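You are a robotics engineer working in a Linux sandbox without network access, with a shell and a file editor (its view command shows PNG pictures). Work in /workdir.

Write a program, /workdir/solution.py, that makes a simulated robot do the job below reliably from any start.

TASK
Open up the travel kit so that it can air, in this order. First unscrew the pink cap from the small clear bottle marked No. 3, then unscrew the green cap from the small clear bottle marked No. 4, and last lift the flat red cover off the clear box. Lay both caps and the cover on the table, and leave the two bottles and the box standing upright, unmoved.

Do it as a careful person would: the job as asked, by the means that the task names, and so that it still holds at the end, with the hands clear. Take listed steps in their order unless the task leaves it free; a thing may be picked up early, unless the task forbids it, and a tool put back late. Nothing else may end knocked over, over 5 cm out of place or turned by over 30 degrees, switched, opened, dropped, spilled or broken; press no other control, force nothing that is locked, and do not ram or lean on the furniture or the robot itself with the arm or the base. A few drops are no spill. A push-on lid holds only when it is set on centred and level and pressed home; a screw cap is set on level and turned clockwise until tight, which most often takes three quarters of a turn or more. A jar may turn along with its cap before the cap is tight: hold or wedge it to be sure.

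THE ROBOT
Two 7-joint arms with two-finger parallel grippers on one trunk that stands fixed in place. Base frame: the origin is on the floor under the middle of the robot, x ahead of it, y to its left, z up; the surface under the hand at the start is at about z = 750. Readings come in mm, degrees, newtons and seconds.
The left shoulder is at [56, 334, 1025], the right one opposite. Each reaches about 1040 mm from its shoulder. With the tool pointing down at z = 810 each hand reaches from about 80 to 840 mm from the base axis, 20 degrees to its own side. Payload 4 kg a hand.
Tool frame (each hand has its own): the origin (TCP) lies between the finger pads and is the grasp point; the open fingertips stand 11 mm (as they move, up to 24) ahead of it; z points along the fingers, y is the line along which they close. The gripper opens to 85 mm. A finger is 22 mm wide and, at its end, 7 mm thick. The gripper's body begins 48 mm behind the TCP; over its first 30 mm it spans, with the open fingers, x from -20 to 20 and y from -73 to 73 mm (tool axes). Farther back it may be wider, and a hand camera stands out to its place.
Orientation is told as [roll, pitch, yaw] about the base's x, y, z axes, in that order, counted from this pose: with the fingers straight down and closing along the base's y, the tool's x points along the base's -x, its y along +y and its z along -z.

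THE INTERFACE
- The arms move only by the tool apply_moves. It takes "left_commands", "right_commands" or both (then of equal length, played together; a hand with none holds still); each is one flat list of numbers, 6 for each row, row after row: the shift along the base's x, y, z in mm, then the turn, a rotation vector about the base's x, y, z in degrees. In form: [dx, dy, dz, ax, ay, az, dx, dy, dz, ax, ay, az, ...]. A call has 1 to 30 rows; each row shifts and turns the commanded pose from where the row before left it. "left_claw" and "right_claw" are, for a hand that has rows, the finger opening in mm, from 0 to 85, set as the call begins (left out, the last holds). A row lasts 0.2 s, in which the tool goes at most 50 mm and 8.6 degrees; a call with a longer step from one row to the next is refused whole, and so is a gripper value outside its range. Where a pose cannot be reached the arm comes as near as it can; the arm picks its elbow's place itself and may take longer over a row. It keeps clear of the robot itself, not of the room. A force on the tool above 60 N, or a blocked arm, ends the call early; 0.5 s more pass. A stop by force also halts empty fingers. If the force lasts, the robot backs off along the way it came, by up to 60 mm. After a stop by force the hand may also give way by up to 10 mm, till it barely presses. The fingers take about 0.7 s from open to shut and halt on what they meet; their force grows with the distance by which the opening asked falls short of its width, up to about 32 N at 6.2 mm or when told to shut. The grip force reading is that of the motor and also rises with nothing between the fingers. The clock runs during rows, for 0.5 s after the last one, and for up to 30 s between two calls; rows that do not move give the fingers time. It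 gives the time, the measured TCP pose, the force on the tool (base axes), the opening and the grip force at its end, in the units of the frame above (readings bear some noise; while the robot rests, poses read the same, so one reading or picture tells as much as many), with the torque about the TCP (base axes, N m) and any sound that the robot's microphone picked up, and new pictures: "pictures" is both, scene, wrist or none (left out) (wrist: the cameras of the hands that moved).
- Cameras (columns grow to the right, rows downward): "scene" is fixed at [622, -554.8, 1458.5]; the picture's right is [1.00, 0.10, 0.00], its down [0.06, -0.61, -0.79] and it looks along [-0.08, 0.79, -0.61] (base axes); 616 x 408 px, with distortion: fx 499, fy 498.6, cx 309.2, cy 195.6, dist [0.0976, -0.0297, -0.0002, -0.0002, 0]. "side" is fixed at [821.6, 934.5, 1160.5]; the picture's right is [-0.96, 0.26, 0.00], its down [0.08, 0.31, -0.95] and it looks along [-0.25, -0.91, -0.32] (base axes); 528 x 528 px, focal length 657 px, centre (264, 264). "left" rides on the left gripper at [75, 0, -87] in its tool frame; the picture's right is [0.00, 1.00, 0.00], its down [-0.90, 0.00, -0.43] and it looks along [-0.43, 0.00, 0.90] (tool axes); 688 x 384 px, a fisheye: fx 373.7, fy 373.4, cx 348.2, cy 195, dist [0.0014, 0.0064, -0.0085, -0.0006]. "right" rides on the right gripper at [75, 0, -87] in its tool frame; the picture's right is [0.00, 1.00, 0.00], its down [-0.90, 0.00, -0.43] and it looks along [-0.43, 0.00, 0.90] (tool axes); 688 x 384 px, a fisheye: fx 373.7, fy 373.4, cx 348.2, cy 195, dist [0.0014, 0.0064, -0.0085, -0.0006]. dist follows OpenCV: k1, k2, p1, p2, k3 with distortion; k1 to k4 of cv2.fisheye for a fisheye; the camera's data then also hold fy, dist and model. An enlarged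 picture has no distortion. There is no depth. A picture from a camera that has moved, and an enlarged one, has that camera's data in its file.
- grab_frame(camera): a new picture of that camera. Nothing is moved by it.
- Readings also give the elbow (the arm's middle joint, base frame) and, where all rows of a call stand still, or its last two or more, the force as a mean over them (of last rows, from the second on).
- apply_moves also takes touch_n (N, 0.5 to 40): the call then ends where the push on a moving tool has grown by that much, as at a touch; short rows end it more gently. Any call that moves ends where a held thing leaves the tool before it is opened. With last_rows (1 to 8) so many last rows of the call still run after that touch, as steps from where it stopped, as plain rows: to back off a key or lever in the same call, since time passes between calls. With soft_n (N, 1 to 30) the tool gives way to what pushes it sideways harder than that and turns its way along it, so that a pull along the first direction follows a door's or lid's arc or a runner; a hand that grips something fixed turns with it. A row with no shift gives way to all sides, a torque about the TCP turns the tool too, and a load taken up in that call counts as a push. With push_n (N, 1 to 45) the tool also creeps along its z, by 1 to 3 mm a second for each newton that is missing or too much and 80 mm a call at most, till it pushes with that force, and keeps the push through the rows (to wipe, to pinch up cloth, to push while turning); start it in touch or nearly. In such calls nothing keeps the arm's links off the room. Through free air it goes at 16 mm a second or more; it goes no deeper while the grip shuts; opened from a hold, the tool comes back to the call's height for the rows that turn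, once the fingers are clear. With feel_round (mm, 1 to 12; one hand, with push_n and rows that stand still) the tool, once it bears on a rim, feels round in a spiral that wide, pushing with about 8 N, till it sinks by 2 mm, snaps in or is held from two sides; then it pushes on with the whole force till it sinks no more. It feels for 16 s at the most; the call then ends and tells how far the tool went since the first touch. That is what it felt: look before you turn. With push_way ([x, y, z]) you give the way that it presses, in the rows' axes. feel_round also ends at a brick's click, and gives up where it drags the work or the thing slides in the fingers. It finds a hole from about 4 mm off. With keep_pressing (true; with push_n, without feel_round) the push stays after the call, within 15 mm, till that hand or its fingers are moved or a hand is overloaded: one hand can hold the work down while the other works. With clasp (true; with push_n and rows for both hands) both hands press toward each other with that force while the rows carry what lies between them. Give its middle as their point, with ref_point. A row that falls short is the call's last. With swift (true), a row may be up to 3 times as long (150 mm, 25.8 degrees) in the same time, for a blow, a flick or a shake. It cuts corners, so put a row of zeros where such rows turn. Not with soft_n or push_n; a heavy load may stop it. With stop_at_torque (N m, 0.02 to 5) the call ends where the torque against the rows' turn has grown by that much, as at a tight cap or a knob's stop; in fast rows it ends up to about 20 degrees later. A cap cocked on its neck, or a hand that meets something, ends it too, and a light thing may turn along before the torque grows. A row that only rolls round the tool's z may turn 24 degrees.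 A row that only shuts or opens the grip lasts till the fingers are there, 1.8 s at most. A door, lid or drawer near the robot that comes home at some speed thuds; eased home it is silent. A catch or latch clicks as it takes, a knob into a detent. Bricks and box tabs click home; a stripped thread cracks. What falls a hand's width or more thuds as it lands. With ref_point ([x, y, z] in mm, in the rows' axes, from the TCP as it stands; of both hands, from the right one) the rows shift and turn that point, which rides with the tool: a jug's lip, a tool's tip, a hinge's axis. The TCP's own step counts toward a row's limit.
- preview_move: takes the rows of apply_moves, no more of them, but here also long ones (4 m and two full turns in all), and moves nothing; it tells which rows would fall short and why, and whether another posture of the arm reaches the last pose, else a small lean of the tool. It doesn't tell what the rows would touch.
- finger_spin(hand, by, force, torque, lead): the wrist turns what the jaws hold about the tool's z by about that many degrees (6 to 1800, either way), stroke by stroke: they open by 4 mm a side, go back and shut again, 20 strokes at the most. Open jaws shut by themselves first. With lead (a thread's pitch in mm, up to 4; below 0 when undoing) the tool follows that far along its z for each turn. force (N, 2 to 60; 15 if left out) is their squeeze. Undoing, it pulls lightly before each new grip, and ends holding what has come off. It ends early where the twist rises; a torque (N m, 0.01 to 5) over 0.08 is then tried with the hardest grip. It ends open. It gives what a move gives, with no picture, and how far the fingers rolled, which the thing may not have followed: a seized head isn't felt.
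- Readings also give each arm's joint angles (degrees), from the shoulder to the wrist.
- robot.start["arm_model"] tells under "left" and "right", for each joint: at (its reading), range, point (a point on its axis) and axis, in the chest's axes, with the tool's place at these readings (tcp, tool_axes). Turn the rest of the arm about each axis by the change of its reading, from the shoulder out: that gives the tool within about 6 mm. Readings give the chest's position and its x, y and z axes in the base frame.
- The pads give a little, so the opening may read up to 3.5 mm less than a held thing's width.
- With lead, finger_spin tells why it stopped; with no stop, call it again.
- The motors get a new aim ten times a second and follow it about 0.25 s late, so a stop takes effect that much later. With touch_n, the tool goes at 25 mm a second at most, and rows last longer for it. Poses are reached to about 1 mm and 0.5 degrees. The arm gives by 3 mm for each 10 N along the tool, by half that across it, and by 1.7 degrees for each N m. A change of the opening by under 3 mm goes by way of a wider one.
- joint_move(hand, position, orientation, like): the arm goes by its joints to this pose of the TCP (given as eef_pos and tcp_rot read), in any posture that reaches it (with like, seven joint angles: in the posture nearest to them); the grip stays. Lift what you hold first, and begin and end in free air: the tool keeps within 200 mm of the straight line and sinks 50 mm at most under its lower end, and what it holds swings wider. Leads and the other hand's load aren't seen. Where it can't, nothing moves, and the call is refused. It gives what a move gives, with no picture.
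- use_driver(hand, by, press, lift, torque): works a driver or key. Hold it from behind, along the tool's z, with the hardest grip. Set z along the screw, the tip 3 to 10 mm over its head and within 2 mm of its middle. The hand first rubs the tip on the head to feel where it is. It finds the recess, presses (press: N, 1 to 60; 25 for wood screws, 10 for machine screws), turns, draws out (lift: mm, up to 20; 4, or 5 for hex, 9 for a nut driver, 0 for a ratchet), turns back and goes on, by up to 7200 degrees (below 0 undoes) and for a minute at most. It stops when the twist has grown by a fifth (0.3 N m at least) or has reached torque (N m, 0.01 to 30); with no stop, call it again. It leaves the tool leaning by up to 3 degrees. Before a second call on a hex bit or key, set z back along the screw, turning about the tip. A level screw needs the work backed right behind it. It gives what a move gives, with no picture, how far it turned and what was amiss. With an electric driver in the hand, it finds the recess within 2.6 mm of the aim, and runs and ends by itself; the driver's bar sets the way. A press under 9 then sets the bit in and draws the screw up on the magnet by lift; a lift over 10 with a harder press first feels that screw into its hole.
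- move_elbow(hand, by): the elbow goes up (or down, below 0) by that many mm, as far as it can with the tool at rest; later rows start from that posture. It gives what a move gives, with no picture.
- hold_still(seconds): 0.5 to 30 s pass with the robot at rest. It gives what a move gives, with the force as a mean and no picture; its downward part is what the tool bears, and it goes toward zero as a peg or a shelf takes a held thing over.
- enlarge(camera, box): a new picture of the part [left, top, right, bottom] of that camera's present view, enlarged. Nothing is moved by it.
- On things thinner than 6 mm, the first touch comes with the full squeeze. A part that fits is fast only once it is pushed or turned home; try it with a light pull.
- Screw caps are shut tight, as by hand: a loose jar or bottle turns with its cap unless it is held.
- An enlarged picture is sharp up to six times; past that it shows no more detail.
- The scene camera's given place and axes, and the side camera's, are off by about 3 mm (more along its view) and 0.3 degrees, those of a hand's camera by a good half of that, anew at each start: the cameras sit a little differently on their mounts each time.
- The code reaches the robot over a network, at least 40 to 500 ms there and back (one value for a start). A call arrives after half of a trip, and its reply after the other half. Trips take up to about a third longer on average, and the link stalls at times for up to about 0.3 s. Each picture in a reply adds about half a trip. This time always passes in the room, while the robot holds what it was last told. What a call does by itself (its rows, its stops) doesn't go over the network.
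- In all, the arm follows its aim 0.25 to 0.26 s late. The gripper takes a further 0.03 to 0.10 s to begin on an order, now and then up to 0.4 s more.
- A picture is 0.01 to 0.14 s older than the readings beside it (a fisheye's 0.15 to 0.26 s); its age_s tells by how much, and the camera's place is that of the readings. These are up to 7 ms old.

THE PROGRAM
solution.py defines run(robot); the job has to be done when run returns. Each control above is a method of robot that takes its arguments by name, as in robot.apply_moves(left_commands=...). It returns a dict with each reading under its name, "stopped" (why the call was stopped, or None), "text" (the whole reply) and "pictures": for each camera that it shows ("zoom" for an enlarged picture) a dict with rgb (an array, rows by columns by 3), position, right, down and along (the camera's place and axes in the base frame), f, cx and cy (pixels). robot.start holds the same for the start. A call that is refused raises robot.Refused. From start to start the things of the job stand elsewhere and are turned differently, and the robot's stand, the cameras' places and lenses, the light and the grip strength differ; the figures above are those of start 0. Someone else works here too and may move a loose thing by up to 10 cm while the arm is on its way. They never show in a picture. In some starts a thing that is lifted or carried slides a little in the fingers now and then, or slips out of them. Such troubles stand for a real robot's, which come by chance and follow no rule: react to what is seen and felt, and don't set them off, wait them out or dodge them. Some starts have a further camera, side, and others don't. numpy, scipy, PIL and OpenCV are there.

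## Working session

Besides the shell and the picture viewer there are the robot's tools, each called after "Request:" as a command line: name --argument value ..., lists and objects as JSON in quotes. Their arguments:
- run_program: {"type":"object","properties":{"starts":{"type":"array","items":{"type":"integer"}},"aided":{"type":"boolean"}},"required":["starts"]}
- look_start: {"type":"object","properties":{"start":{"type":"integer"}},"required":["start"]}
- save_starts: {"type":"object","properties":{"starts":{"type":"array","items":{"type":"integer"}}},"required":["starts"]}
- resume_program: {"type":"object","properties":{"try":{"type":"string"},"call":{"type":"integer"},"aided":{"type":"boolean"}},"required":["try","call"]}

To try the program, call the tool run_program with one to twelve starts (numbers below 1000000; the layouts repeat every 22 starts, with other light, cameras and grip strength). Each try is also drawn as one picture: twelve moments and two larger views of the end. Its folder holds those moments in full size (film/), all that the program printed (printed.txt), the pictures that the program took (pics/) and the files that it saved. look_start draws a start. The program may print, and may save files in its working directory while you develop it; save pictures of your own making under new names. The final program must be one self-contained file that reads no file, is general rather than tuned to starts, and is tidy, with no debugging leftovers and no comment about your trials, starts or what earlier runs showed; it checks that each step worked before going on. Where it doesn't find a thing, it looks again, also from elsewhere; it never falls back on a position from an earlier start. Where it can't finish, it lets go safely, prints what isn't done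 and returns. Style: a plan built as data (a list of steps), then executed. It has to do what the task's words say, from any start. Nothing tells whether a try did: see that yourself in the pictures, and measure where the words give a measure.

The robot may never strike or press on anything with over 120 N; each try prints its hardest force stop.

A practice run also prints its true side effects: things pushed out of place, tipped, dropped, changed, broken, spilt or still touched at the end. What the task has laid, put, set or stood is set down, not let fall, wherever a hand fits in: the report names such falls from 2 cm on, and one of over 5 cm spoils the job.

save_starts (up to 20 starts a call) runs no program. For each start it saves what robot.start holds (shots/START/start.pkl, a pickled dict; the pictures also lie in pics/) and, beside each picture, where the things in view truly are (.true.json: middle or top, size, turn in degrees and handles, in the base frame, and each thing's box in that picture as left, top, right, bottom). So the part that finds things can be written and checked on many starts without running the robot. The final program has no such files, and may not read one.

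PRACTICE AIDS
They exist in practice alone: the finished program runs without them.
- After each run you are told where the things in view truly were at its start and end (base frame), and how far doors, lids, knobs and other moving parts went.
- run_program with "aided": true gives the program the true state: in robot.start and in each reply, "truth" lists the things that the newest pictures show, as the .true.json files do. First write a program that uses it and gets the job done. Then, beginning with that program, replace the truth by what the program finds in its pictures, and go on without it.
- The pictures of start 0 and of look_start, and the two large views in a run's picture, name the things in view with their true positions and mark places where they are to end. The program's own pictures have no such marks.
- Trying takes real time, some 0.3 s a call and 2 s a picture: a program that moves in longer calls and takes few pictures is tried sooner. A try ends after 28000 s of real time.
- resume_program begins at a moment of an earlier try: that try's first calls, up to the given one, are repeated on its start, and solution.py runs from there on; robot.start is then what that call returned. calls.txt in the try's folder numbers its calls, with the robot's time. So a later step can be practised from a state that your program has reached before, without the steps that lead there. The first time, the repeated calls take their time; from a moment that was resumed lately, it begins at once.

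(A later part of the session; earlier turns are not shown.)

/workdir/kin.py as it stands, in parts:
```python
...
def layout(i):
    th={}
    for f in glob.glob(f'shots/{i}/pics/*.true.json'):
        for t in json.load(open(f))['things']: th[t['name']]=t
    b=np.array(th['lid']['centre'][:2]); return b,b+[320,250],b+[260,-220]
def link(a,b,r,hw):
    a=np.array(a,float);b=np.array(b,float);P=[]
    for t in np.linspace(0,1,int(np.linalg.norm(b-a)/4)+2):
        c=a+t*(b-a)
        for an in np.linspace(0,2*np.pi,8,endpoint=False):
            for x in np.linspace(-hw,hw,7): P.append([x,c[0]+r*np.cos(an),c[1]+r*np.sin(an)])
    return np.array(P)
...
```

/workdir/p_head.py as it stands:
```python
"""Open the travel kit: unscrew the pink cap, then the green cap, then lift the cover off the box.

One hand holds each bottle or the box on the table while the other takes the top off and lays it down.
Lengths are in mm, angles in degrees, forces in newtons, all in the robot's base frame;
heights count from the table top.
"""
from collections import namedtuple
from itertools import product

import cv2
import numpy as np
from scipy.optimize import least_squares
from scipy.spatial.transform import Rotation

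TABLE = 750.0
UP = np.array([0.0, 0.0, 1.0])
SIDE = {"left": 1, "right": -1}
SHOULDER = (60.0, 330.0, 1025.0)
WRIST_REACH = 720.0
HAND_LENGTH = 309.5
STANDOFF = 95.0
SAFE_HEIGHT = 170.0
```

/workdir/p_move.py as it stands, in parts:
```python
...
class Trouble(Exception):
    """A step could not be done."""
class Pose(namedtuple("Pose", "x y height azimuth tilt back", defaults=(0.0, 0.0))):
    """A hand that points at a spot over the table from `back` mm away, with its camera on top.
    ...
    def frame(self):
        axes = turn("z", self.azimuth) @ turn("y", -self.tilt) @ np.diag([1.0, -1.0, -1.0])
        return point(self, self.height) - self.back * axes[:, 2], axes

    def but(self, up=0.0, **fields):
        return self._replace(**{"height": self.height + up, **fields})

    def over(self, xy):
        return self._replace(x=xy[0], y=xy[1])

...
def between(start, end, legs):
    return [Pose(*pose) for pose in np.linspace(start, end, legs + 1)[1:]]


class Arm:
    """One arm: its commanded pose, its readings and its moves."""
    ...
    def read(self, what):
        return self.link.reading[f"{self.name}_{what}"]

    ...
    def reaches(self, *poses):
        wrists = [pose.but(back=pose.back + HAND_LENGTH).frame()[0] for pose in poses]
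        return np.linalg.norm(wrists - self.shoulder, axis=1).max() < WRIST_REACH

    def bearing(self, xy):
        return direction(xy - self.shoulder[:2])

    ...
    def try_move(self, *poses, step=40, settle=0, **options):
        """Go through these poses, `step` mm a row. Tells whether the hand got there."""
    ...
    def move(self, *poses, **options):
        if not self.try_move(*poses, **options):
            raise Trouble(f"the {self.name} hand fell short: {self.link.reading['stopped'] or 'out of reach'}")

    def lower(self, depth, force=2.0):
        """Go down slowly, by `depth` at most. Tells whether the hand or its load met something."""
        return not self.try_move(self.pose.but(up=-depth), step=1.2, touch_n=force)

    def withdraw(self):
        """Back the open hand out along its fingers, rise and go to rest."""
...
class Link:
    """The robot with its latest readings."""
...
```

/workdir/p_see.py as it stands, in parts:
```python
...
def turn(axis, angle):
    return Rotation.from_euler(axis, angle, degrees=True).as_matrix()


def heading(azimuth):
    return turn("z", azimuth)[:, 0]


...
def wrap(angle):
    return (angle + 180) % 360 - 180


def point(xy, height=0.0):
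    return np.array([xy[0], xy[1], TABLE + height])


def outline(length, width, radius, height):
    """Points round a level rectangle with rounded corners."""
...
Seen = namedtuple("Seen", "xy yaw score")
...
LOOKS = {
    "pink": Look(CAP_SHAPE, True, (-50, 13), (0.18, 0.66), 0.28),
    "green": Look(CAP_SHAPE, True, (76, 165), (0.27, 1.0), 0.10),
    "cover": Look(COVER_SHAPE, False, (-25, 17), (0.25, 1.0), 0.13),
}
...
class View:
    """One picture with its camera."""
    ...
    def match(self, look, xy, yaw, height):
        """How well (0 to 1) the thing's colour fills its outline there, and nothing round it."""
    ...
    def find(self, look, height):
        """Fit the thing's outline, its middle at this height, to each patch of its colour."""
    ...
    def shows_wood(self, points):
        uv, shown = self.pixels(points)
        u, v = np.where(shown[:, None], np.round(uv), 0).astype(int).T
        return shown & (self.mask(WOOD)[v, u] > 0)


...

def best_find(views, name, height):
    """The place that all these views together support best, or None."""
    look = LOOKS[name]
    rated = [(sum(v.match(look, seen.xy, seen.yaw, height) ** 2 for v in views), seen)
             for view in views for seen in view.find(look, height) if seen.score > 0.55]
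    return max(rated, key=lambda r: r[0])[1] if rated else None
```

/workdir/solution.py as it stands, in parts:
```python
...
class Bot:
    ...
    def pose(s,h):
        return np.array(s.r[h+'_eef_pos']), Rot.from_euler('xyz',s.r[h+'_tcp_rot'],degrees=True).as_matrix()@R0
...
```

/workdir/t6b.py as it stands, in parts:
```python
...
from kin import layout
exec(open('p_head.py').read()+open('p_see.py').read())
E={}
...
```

```bash
cd /workdir; python3 - <<'E'
s=open('p_see.py').read()
i=s.index('def best_find')
s=s[:i]+'''def best_find(views, name, height, fits):
    """Of the places that pass the test `fits`, the one that all these views support best, or None."""
    look = LOOKS[name]
    rated = [(sum(v.match(look, seen.xy, seen.yaw, height) ** 2 for v in views), seen)
             for view in views for seen in view.find(look, height) if seen.score > 0.55 and fits(seen.xy)]
    return max(rated, key=lambda r: r[0])[1] if rated else None
'''
open('p_see.py','w').write(s)
E
cat > p_plan.py <<'E'


# ---------------------------------------------------------------- choosing poses

Body = namedtuple("Body", "xy yaw stretch radius top")
Station = namedtuple("Station", "holder worker home hold stroke")

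TOP_HEIGHT = {"pink": 73.5, "green": 73.5, "cover": 59.5}
BOTTLE_HOLD = Pose(0, 0, 32, 0, 70, 11)
CAP_GRIP = Pose(0, 0, 79, 0, 60, 14)
CAP_FOOT = 65.0
HAND_BALLS = np.array([(0, 25, 5, 20), (0, -25, 5, 20), (0, 48, -45, 26), (0, -48, -45, 26), (0, 0, -85, 40),
                       (-38, 0, -98, 28), (68, 0, -95, 28), (58, 24, -145, 34), (58, -24, -145, 34),
                       *[(0, 0, -z, 48) for z in range(135, 320, 45)]], float)


def body(name, seen, laid=False):
    """The room that a thing takes up: its bottle or box, or the top alone where it was laid."""
    if name == "cover":
        return Body(seen.xy, seen.yaw, 42, 52, 28 if laid else 68)
    return Body(seen.xy, 0.0, 0, 17, 26 if laid else 85)


def balls(*poses):
    """Balls (x, y, z, radius) that enclose the hand in these poses."""
    frames = [pose.frame() for pose in poses]
    return np.vstack([np.c_[place + HAND_BALLS[:, :3] @ axes.T, HAND_BALLS[:, 3]] for place, axes in frames])


def room(points, bodies):
    """The least distance of these points (x, y) or balls from the bodies."""
    points = np.atleast_2d(points)
    least = np.inf
    for thing in bodies:
        along, aside = ((points[:, :2] - thing.xy) @ turn("z", thing.yaw)[:2, :2]).T
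        gaps = np.hypot(np.maximum(abs(along) - thing.stretch, 0), aside) - thing.radius
        if points.shape[1] == 4:
            gaps = np.hypot(np.maximum(gaps, 0), np.maximum(points[:, 2] - TABLE - thing.top, 0)) - points[:, 3]
        least = min(least, gaps.min())
    return least


def hand_gap(some, others):
    return (np.linalg.norm(some[:, None, :3] - others[:, :3], axis=2) - some[:, 3:] - others[:, 3]).min()


def bottle_station(holder, worker, xy, bodies):
    """How to hold the bottle and over which azimuths to turn its cap.

    The bottle stays in its place if both hands reach it there; else it is held as little nearer as will do.
    """
    for shift, veer in product(range(0, 280, 20), (0, -25, 25)):
        spot = xy - shift * heading(worker.bearing(xy) + veer)[:2]
        turns = [CAP_GRIP.over(spot).but(azimuth=a) for a in range(-120, 121, 2)]
        turns = [t for t in turns if worker.reaches(t, t.but(up=35)) and room(balls(t.but(up=15)), bodies) > 0]
        stations = []
        for azimuth in np.arange(30, 92, 3) * worker.side:
            home = BOTTLE_HOLD.over(xy).but(azimuth=azimuth)
            poses = [home, home.over(spot), home.but(back=STANDOFF)]
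            stroke = [t.azimuth for t in turns if 80 <= (t.azimuth - azimuth) * holder.side <= 124]
            if stroke and holder.reaches(*poses, home.but(up=110, back=STANDOFF)) and room(balls(*poses), bodies) > 8:
                stations.append(Station(holder, worker, home, home.over(spot), (stroke[0], stroke[-1])))
        best = max(stations, default=None, key=lambda s: min(np.ptp(s.stroke), 42)
                   - 0.3 * abs(np.mean(s.stroke) - worker.bearing(spot)))
        if best and np.ptp(best.stroke) >= 22:
            return best
    raise Trouble("no way to get both hands to the bottle")


def box_hold(seen):
    """The open fingers pass round the box's near end, under the cover."""
    return Pose(*(seen.xy - 50 * heading(seen.yaw)[:2]), 16, seen.yaw, 60, 13)


def rim_grip(seen, side, height):
    """One finger in the cover's shallow recess, the other outside its long edge."""
    return Pose(*(seen.xy + turn("z", seen.yaw)[:2, :2] @ [-35, 43 * side]), height, seen.yaw)
E
cat > p_job.py <<'E'


# ---------------------------------------------------------------- the job

LOOKOUTS = [(520, 200, 50), (450, 170, 10), (600, 420, 45)]


class Job:
    def __init__(self, robot):
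        self.link = Link(robot)
        self.left, self.right = self.arms = [Arm(self.link, name) for name in SIDE]
        self.overview = [View(picture) for picture in robot.start["pictures"].values()]
        self.closed = ["cover", "pink", "green"]
        self.seen = {}
        self.laid = {}
        self.station = None

    def bodies(self, but=None):
        return ([body(name, seen) for name, seen in self.seen.items() if name != but]
                + [body(name, seen, laid=True) for name, seen in self.laid.items()])

    def bare_share(self, xy, shape):
        """The share of this shape on the table that has been seen as bare table top."""
        points = shape + point(xy)
        return np.any([view.shows_wood(points) for view in self.overview], axis=0).mean()

    def spot(self, name, views, within=140):
        """Look for a top on its bottle or box, near where it was last seen."""
        last = self.seen.get(name)
        others = self.bodies(but=name)
        seen = best_find(views, name, TOP_HEIGHT[name],
                         lambda xy: room(xy, others) > 5 and (not last or np.linalg.norm(xy - last.xy) < within))
        if seen:
            self.seen[name] = seen
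        return seen

    def search(self, what, finder):
        """Apply `finder` to all cameras, taking the hands elsewhere for as long as it finds nothing."""
        views = self.link.views()
        for (x, y, tilt), arm in product(LOOKOUTS, self.arms):
            if found := finder(views):
                return found
            arm.move(arm.rest.but(x=x, y=y * arm.side, tilt=tilt))
            views = self.link.views()
            arm.withdraw()
        if found := finder(views):
            return found
        raise Trouble(f"the {what} is nowhere to be seen")

    def survey(self, _=None):
        for arm in self.arms:
            arm.move(arm.rest)
        self.overview += self.link.views()
        for name in self.closed:
            if not self.spot(name, self.overview):
                self.search(name, lambda views: self.spot(name, views))

    def locate(self, name):
        """Find this top afresh, and take note of the others, which may have been moved too."""
        return self.search(name, lambda views: {n: self.spot(n, views) for n in self.closed}[name])

    def close_in(self, arm, name, grip, stops):
        """Bring the open hand to grip(seen), looking at each stop. False if the thing is not where it was."""
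        for up, back, step in stops:
            before = self.seen[name]
            guard = {"touch_n": 4} if step < 20 else {}
            if not arm.try_move(grip(before).but(up=up, back=back), step=step, **guard):
                return False
            seen = self.spot(name, self.link.views(arm.name))
            if not seen or np.linalg.norm(seen.xy - before.xy) > 15:
                return False
        return arm.try_move(grip(seen), step=5, touch_n=4)

    def take_hold(self, name, choose, stops, opening, widths):
        for _ in range(5):
            holder, worker, grip = choose(self.locate(name))
            holder.grip(opening)
            if self.close_in(holder, name, grip, stops):
                if widths[0] < holder.grip(0) < widths[1]:
                    return holder, worker, holder.pose
                holder.grip(opening)
            holder.withdraw()
        raise Trouble("no firm hold")

    def hold_bottle(self, name):
        def choose(seen):
            holder, worker = self.arms if seen.xy[1] > 0 else self.arms[::-1]
            self.station = bottle_station(holder, worker, seen.xy, self.bodies(but=name))
            return holder, worker, lambda now: self.station.home.over(now.xy)

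        stops = [(110, STANDOFF, 40), (0, STANDOFF, 25), (0, 50, 10), (0, BOTTLE_HOLD.back, 10)]
        home = self.take_hold(name, choose, stops, 75, (29, 38))[2]
        shift = self.station.hold.xy - self.station.home.xy
        self.station = self.station._replace(home=home, hold=home.over(home.xy + shift))
        self.carry_bottle(self.station.hold)

    def carry_bottle(self, goal):
        holder = self.station.holder
        if np.linalg.norm(goal.xy - holder.pose.xy) > 5:
            holder.move(holder.pose.but(up=4), goal.but(up=4), step=10)
            holder.lower(6)

    def grip_cap(self, name):
        """The holder's fingers centre the bottle one way, the worker's camera tells the other."""
        holder, worker, _, hold, stroke = self.station
        grip = CAP_GRIP.over(hold.xy).but(azimuth=np.mean(stroke))
        worker.grip(40)
        for up, back, step in [(80, STANDOFF, 40), (0, 55, 20)]:
            worker.move(grip.but(up=up, back=back), step=step)
            seen = best_find(self.link.views(worker.name), name, TOP_HEIGHT[name],
                             lambda xy: np.linalg.norm(xy - hold.xy) < 20)
            if seen:
                grip = grip.over(np.linalg.solve([hold.across, grip.across],
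                                                 [hold.across @ hold.xy, grip.across @ seen.xy]))
        worker.move(grip, step=8, touch_n=5)

    def unscrew(self, name):
        """Turn the cap anticlockwise stroke by stroke, till a light pull lifts it."""
        holder, worker, _, _, (first, last) = self.station
        start = worker.pose.but(azimuth=first)
        end = start.but(up=3 * (last - first) / 360, azimuth=last)
        for turned in range(last - first, 1100, last - first):
            worker.move(start)
            if not 21 < worker.grip(0) < 30 or not 29 < holder.width < 38:
                raise Trouble("the fingers lost the cap or its bottle")
            worker.move(end, settle=3 * (turned > 280))
            if turned > 280:
                load = worker.load
                worker.move(end.but(up=4), step=2, settle=3)
                if worker.load - load < 2 and worker.try_move(end.but(up=30), step=3, touch_n=4):
                    self.closed.remove(name)
                    return
                worker.move(end)
            worker.grip(38)
        raise Trouble("the cap does not come off")

    def lay_cap(self, name):
        holder, worker, home, hold, _ = self.station
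        clear = worker.pose.over(worker.pose.xy - 55 * heading(worker.pose.azimuth)[:2])
        own = [body(name, Seen(xy, 0, 1)) for xy in np.linspace(home.xy, hold.xy, 5)]
        others, held = self.bodies(but=name), balls(hold)

        def merit(pose):
            way = balls(*between(clear, pose.but(height=clear.height), 4), pose, pose.but(back=STANDOFF))
            return (3 * min(room(way, others + own), hand_gap(way, held), 20) + 2 * min(room(pose.xy, own), 55)
                    + 0.5 * min(room(pose.xy, others), 130) + 150 * self.bare_share(pose.xy, outline(60, 60, 30, 0))
                    - 0.1 * np.linalg.norm(pose.xy - clear.xy))

        places = [hold.xy - far * heading(worker.bearing(hold.xy) + veer)[:2]
                  for far, veer in product(range(80, 230, 35), range(-80, 81, 16))]
        poses = [CAP_GRIP.over(xy).but(up=-CAP_FOOT, azimuth=worker.bearing(xy) + veer)
                 for xy, veer in product(places, (0, -20, 20))]
        down = max((pose for pose in poses if worker.reaches(pose)), key=merit)
        worker.move(clear, down.but(height=clear.height), down.but(up=15), step=18)
        worker.lower(25)
        worker.grip(50)
        self.laid[name] = Seen(down.xy, 0.0, 1.0)
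        worker.withdraw()

    def release_bottle(self, _):
        holder = self.station.holder
        self.carry_bottle(self.station.home)
        holder.grip(75)
        holder.withdraw()

    def hold_box(self, name):
        def choose(seen):
            holder, worker = self.arms if seen.xy[1] < 0 else self.arms[::-1]
            return holder, worker, box_hold

        stops = [(110, STANDOFF + 10, 40), (0, STANDOFF + 10, 25), (0, 60, 10)]
        holder, worker, hold = self.take_hold(name, choose, stops, 85, (72, 82))
        self.station = Station(holder, worker, hold, hold, None)

    def lift_cover(self, name):
        holder, worker, _, hold, _ = self.station
        worker.grip(30)
        worker.move(rim_grip(self.seen[name], worker.side, 190))
        self.spot(name, self.link.views(worker.name), within=20)
        worker.move(rim_grip(self.seen[name], worker.side, 98), step=20)
        if not worker.lower(20):
            raise Trouble("the fingers did not meet the cover")
        worker.move(worker.pose.but(up=0.7))
        if not 8 < worker.grip(0) < 16:
            raise Trouble("the fingers missed the cover's rim")
        worker.move(worker.pose.but(up=26), step=1.5)
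        self.closed.remove(name)

    def lay_cover(self, name):
        worker, seen = self.station.worker, self.seen[name]
        axes = turn("z", seen.yaw)
        edge = outline(180, 108, 30, 0) @ axes.T

        def merit(shift):
            return (2 * min(room(edge[:, :2] + seen.xy + shift, self.bodies()), 30)
                    + 200 * self.bare_share(seen.xy + shift, edge) - 0.1 * np.linalg.norm(shift))

        shifts = [axes[:2, :2] @ [ahead, aside * worker.side]
                  for ahead, aside in product(range(0, 161, 20), range(130, 231, 25))]
        shift = max((s for s in shifts if worker.reaches(worker.pose.over(worker.pose.xy + s))), key=merit)
        above = worker.pose.over(worker.pose.xy + shift)
        worker.move(above, above.but(height=62), step=15)
        worker.lower(30)
        worker.grip(30)
        self.laid[name] = seen._replace(xy=seen.xy + shift)
        worker.withdraw()

    def release_box(self, _):
        self.station.holder.grip(85)
        self.station.holder.withdraw()


Step = namedtuple("Step", "action thing words")

PLAN = [
    Step(Job.survey, None, "find the bottles and the box"),
    *[step for colour in ("pink", "green") for step in (
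        Step(Job.hold_bottle, colour, f"hold the bottle with the {colour} cap"),
        Step(Job.grip_cap, colour, f"reach for the {colour} cap"),
        Step(Job.unscrew, colour, f"unscrew the {colour} cap"),
        Step(Job.lay_cap, colour, f"lay the {colour} cap on the table"),
        Step(Job.release_bottle, colour, f"leave the bottle of the {colour} cap standing"),
    )],
    Step(Job.hold_box, "cover", "hold the box"),
    Step(Job.lift_cover, "cover", "lift the cover off"),
    Step(Job.lay_cover, "cover", "lay the cover on the table"),
    Step(Job.release_box, "cover", "leave the box standing"),
]


def run(robot):
    job = Job(robot)
    for index, step in enumerate(PLAN):
        try:
            step.action(job, step.thing)
        except (Trouble, robot.Refused) as trouble:
            print(f"Stopped: {trouble}. Not done: " + "; ".join(step.words for step in PLAN[index:]))
            return
    print("Both caps and the cover lie on the table.")
E
cat > p_log.py <<'E'


# ================================================================ development logging only
import builtins, sys, traceback
_T = {"truth": [], "n": 0}
def _log(*a):
    with open("log.txt", "a") as f: builtins.print(*a, file=f)
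def print(*a):
    builtins.print(*a); _log("PRINT", *a)
class _Proxy:
    def __init__(s, robot):
        s._r = robot; s.start = robot.start; s.Refused = robot.Refused; s.last = {}
        s.note(robot.start)
    def note(s, r):
        tr = [t for t in r.get("truth", []) if "centre" in t and t["name"].startswith(("travel", "lid"))]
        if not tr: return
        _T["truth"] = tr
        out = []
        for t in tr:
            key = (t["name"], tuple(t["centre"]), t.get("tilt"), None if "cap" in t["name"] else t.get("yaw"))
            old = s.last.setdefault(t["name"], [])
            k = [o for o in old if np.linalg.norm(np.array(o[1]) - t["centre"]) < 2.5 and abs((o[2] or 0) - (key[2] or 0)) < 2 and (key[3] is None or abs(wrap(o[3] - key[3])) < 2)]
            if not k:
                old[:] = [o for o in old if np.linalg.norm(np.array(o[1]) - t["centre"]) > 130] + [key]
                out.append(f"{t['name'].replace('travel ', '')} {[int(v) for v in t['centre']]} y{t.get('yaw')} t{t.get('tilt')}")
        if out: _log("      TRUTH", "; ".join(out))
    def __getattr__(s, name):
        f = getattr(s._r, name)
        def g(**kw):
            r = f(**kw); _T["n"] += 1
            if name != "grab_frame":
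                h = "left" if "left_commands" in kw or kw.get("hand") == "left" else "right"
                o = "right" if h == "left" else "left"
                ex = {k.replace(h + "_", ""): v for k, v in kw.items() if not k.endswith("commands")}
                heard = [l for l in r["text"].split("\n") if l.startswith("heard")]
                _log(f"  {_T['n']} t{r['t']} {h[0]} n{len(kw.get(h + '_commands', [])) // 6} {ex or ''} {[round(v) for v in r[h + '_eef_pos']]} {[round(v) for v in r[h + '_tcp_rot']]} F{r[h + '_contact_force']} Tz{r[h + '_ft_torque'][2]} w{r[h + '_width']}/{r[o + '_width']} q{[int(v) for v in r[h + '_joint angles']]}", *heard, ("STOP " + r["stopped"][:140]) if r["stopped"] else "")
            s.note(r)
            return r
        return g
_bf = best_find
def best_find(views, name, height, fits):
    r = _bf(views, name, height, fits)
    err = ""
    if r:
        c = [(np.linalg.norm(r.xy - t["centre"][:2]), t) for t in _T["truth"] if (t["name"] == "lid") == (name == "cover") and "box" not in t["name"]]
        if c:
            t = min(c, key=lambda k: k[0])[1]; err = f"err {(r.xy - t['centre'][:2]).round(1)}"
    _log(f"    SEE {_T['n']} {name} h{height} views {len(views)}", r and f"{r.xy.round(1)} yaw {r.yaw:.1f} s {r.score:.2f} {err}")
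    return r
_bs = bottle_station
def bottle_station(*a):
    s = _bs(*a); _log("    STATION", s.holder.name, s.home.azimuth, "shift", (s.hold.xy - s.home.xy).round(), s.stroke); return s
def _wrap(step):
    def f(job, *a):
        _log("STEP", step.words); return step.action(job, *a)
    return step._replace(action=f)
PLAN[:] = [_wrap(s) for s in PLAN]
_run = run
def run(robot):
    try: _run(_Proxy(robot))
    except Exception:
        _log(traceback.format_exc()); raise
E
cat > mk.sh <<'E'
#!/bin/bash
cd /workdir; cat p_head.py p_see.py p_move.py p_plan.py p_job.py > clean.py
if [ "$1" = clean ]; then cp clean.py solution.py; else cat clean.py p_log.py > solution.py; fi
python3 -m py_compile solution.py && wc -l clean.py
E
./mk.sh
cat > t8.py <<'E'
import pickle,time
from kin import layout
exec(open('clean.py').read())
class R: pass
for i in range(22):
    r=R(); r.start=pickle.load(open(f'shots/{i}/start.pkl','rb')); j=Job(r); b,p,g=layout(i)
    j.seen={'cover':Seen(b,0,1),'pink':Seen(p,0,1),'green':Seen(g,0,1)}
    line=f'{i} {b}'
    for n,xy in(('pink',p),('green',g)):
        h,w=j.arms if xy[1]>0 else j.arms[::-1]
        t=time.time(); s=bottle_station(h,w,xy,j.bodies(but=n))
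        line+=f' | {n} az {s.home.azimuth} shift {(s.hold.xy-xy).round()} {s.stroke} bear {w.bearing(s.hold.xy):.0f} {time.time()-t:.1f}s'
    print(line)
E
python3 t8.py
```

```text
626 clean.py
0 [520. 142.] | pink az -54 shift [-59. -54.] (28, 58) bear 43 0.1s | green az 72 shift [0. 0.] (-52, -8) bear -30 0.0s
1 [470. -99.] | pink az -69 shift [0. 0.] (12, 54) bear 33 0.0s | green az 57 shift [0. 0.] (-66, -24) bear -44 0.0s
2 [470. -91.] | pink az -69 shift [0. 0.] (12, 54) bear 34 0.0s | green az 57 shift [0. 0.] (-66, -24) bear -44 0.0s
3 [470.  -8.] | pink az -63 shift [0. 0.] (18, 60) bear 38 0.0s | green az 63 shift [0. 0.] (-60, -18) bear -40 0.0s
4 [470. 105.] | pink az -54 shift [-15. -14.] (26, 60) bear 43 0.0s | green az 69 shift [0. 0.] (-54, -12) bear -34 0.0s
5 [470.  13.] | pink az -63 shift [0. 0.] (18, 60) bear 39 0.0s | green az 63 shift [0. 0.] (-60, -18) bear -39 0.0s
6 [470. 113.] | pink az -51 shift [-15. -14.] (30, 58) bear 44 0.0s | green az 69 shift [0. 0.] (-54, -12) bear -33 0.0s
7 [493. -50.] | pink az -66 shift [0. 0.] (14, 58) bear 35 0.0s | green az 60 shift [0. 0.] (-64, -20) bear -41 0.0s
8 [487.  50.] | pink az -60 shift [0. 0.] (22, 58) bear 40 0.0s | green az 66 shift [0. 0.] (-58, -14) bear -36 0.0s
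9 [520. -22.] | pink az -66 shift [0. 0.] (14, 58) bear 36 0.0s | green az 63 shift [0. 0.] (-60, -18) bear -38 0.0s
10 [520. -93.] | pink az -69 shift [0. 0.] (12, 54) bear 32 0.0s | green az 60 shift [0. 0.] (-64, -20) bear -42 0.0s
11 [470. -54.] | pink az -66 shift [0. 0.] (14, 58) bear 36 0.0s | green az 60 shift [0. 0.] (-64, -20) bear -42 0.0s
12 [570.  19.] | pink az -57 shift [-32. -23.] (24, 52) bear 36 0.1s | green az 66 shift [0. 0.] (-58, -14) bear -35 0.0s
13 [520.  58.] | pink az -54 shift [-15. -13.] (26, 52) bear 39 0.0s | green az 69 shift [0. 0.] (-54, -12) bear -34 0.0s
14 [520.  10.] | pink az -63 shift [0. 0.] (18, 56) bear 37 0.0s | green az 66 shift [0. 0.] (-58, -14) bear -37 0.0s
15 [520.  84.] | pink az -54 shift [-30. -26.] (26, 56) bear 40 0.1s | green az 69 shift [0. 0.] (-54, -12) bear -33 0.0s
16 [570. -37.] | pink az -60 shift [0. 0.] (22, 44) bear 33 0.0s | green az 66 shift [0. 0.] (-58, -16) bear -37 0.0s
17 [ 520. -129.] | pink az -72 shift [0. 0.] (8, 52) bear 30 0.0s | green az 48 shift [0. 0.] (-56, -32) bear -43 0.0s
18 [ 520. -129.] | pink az -72 shift [0. 0.] (8, 52) bear 30 0.0s | green az 48 shift [0. 0.] (-56, -32) bear -43 0.0s
19 [520. -71.] | pink az -69 shift [0. 0.] (12, 54) bear 33 0.0s | green az 60 shift [0. 0.] (-64, -20) bear -41 0.0s
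20 [478. -50.] | pink az -66 shift [0. 0.] (14, 58) bear 36 0.0s | green az 60 shift [0. 0.] (-64, -20) bear -42 0.0s
21 [520. -90.] | pink az -69 shift [0. 0.] (12, 54) bear 32 0.0s | green az 60 shift [0. 0.] (-64, -20) bear -42 0.0s
```

Request:
run_program --starts '[1,0]' --aided true

```text
start 1: the program ran to its end; ended at 337 s after 184 calls; force stops 0; side effects: none; picture: runs/010_start1/film.png
truly, at the start (base frame, mm): travel bottle middle [790.0, 151.0, 790.0], turned -90.0 degrees; travel bottle middle [730.0, -319.0, 790.0], turned -90.0 degrees; travel box middle [470.0, -99.0, 780.0], turned 0.0 degrees; lid middle [470.0, -99.0, 809.0], turned 0.0 degrees; travel bottle cap middle [790.0, 151.0, 823.0], turned -90.0 degrees; travel bottle cap middle [730.0, -319.0, 823.0], turned -90.0 degrees
truly, at the end (base frame, mm): travel bottle middle [788.0, 147.0, 790.0], turned -84.0 degrees; travel bottle middle [730.0, -318.0, 790.0], turned -89.0 degrees; travel box middle [471.0, -100.0, 780.0], turned 1.0 degrees; lid middle [472.0, -255.0, 768.0], turned 1.0 degrees; travel bottle cap middle [609.0, -295.0, 761.0], turned -80.0 degrees
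truly, parts that move: lens solution bottle flip lid turns from 0 (shut) to 150 (open) degrees: -0 at the start, -0 to -0 on the way, -0 at the end
Both caps and the cover lie on the table.

start 0: the program ran to its end; ended at 191 s after 91 calls; force stops 0; side effects: spare bottle is still touched; picture: runs/010_start0/film.png
truly, at the start (base frame, mm): travel bottle middle [840.0, 392.0, 790.0], turned -90.0 degrees; travel bottle middle [780.0, -78.0, 790.0], turned -90.0 degrees; travel box middle [520.0, 142.0, 780.0], turned 0.0 degrees; lid middle [520.0, 142.0, 809.0], turned 0.0 degrees; travel bottle cap middle [780.0, -78.0, 823.0], turned -90.0 degrees
truly, at the end (base frame, mm): travel bottle middle [834.0, 386.0, 796.0], turned -92.0 degrees; travel bottle middle [780.0, -78.0, 790.0], turned -90.0 degrees; travel box middle [520.0, 142.0, 780.0], turned 0.0 degrees; travel bottle cap middle [757.0, 254.0, 761.0], turned -90.0 degrees; lens solution bottle middle [1145.0, 390.0, 828.0], turned 94.0 degrees; artificial flower pot middle [1123.0, 486.0, 848.0], turned -90.0 degrees; lens solution bottle cap middle [1145.0, 390.0, 902.0], turned 94.0 degrees; lens solution bottle flip lid middle [1145.0, 389.0, 913.0], turned to -0.0 degrees (shut 0.0, open 150.0); lid middle [520.0, 142.0, 809.0], turned 0.0 degrees; outlet switch middle [1191.0, 627.0, 666.0], turned to -6.0 degrees (shut -6.0, open 6.0)
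truly, parts that move: lens solution bottle flip lid turns from 0 (shut) to 150 (open) degrees: -0 at the start, -0 to -0 on the way, -0 at the end; outlet switch turns from -6 (shut) to 6 (open) degrees: -6 at the start, -6 to -6 on the way, -6 at the end
Stopped: the left hand fell short: out of reach. Not done: leave the bottle of the pink cap standing; hold the bottle with the green cap; reach for the green cap; unscrew the green cap; lay the green cap on the table; leave the bottle of the green cap standing; hold the box; lift the cover off; lay the cover on the table; leave the box standing
```

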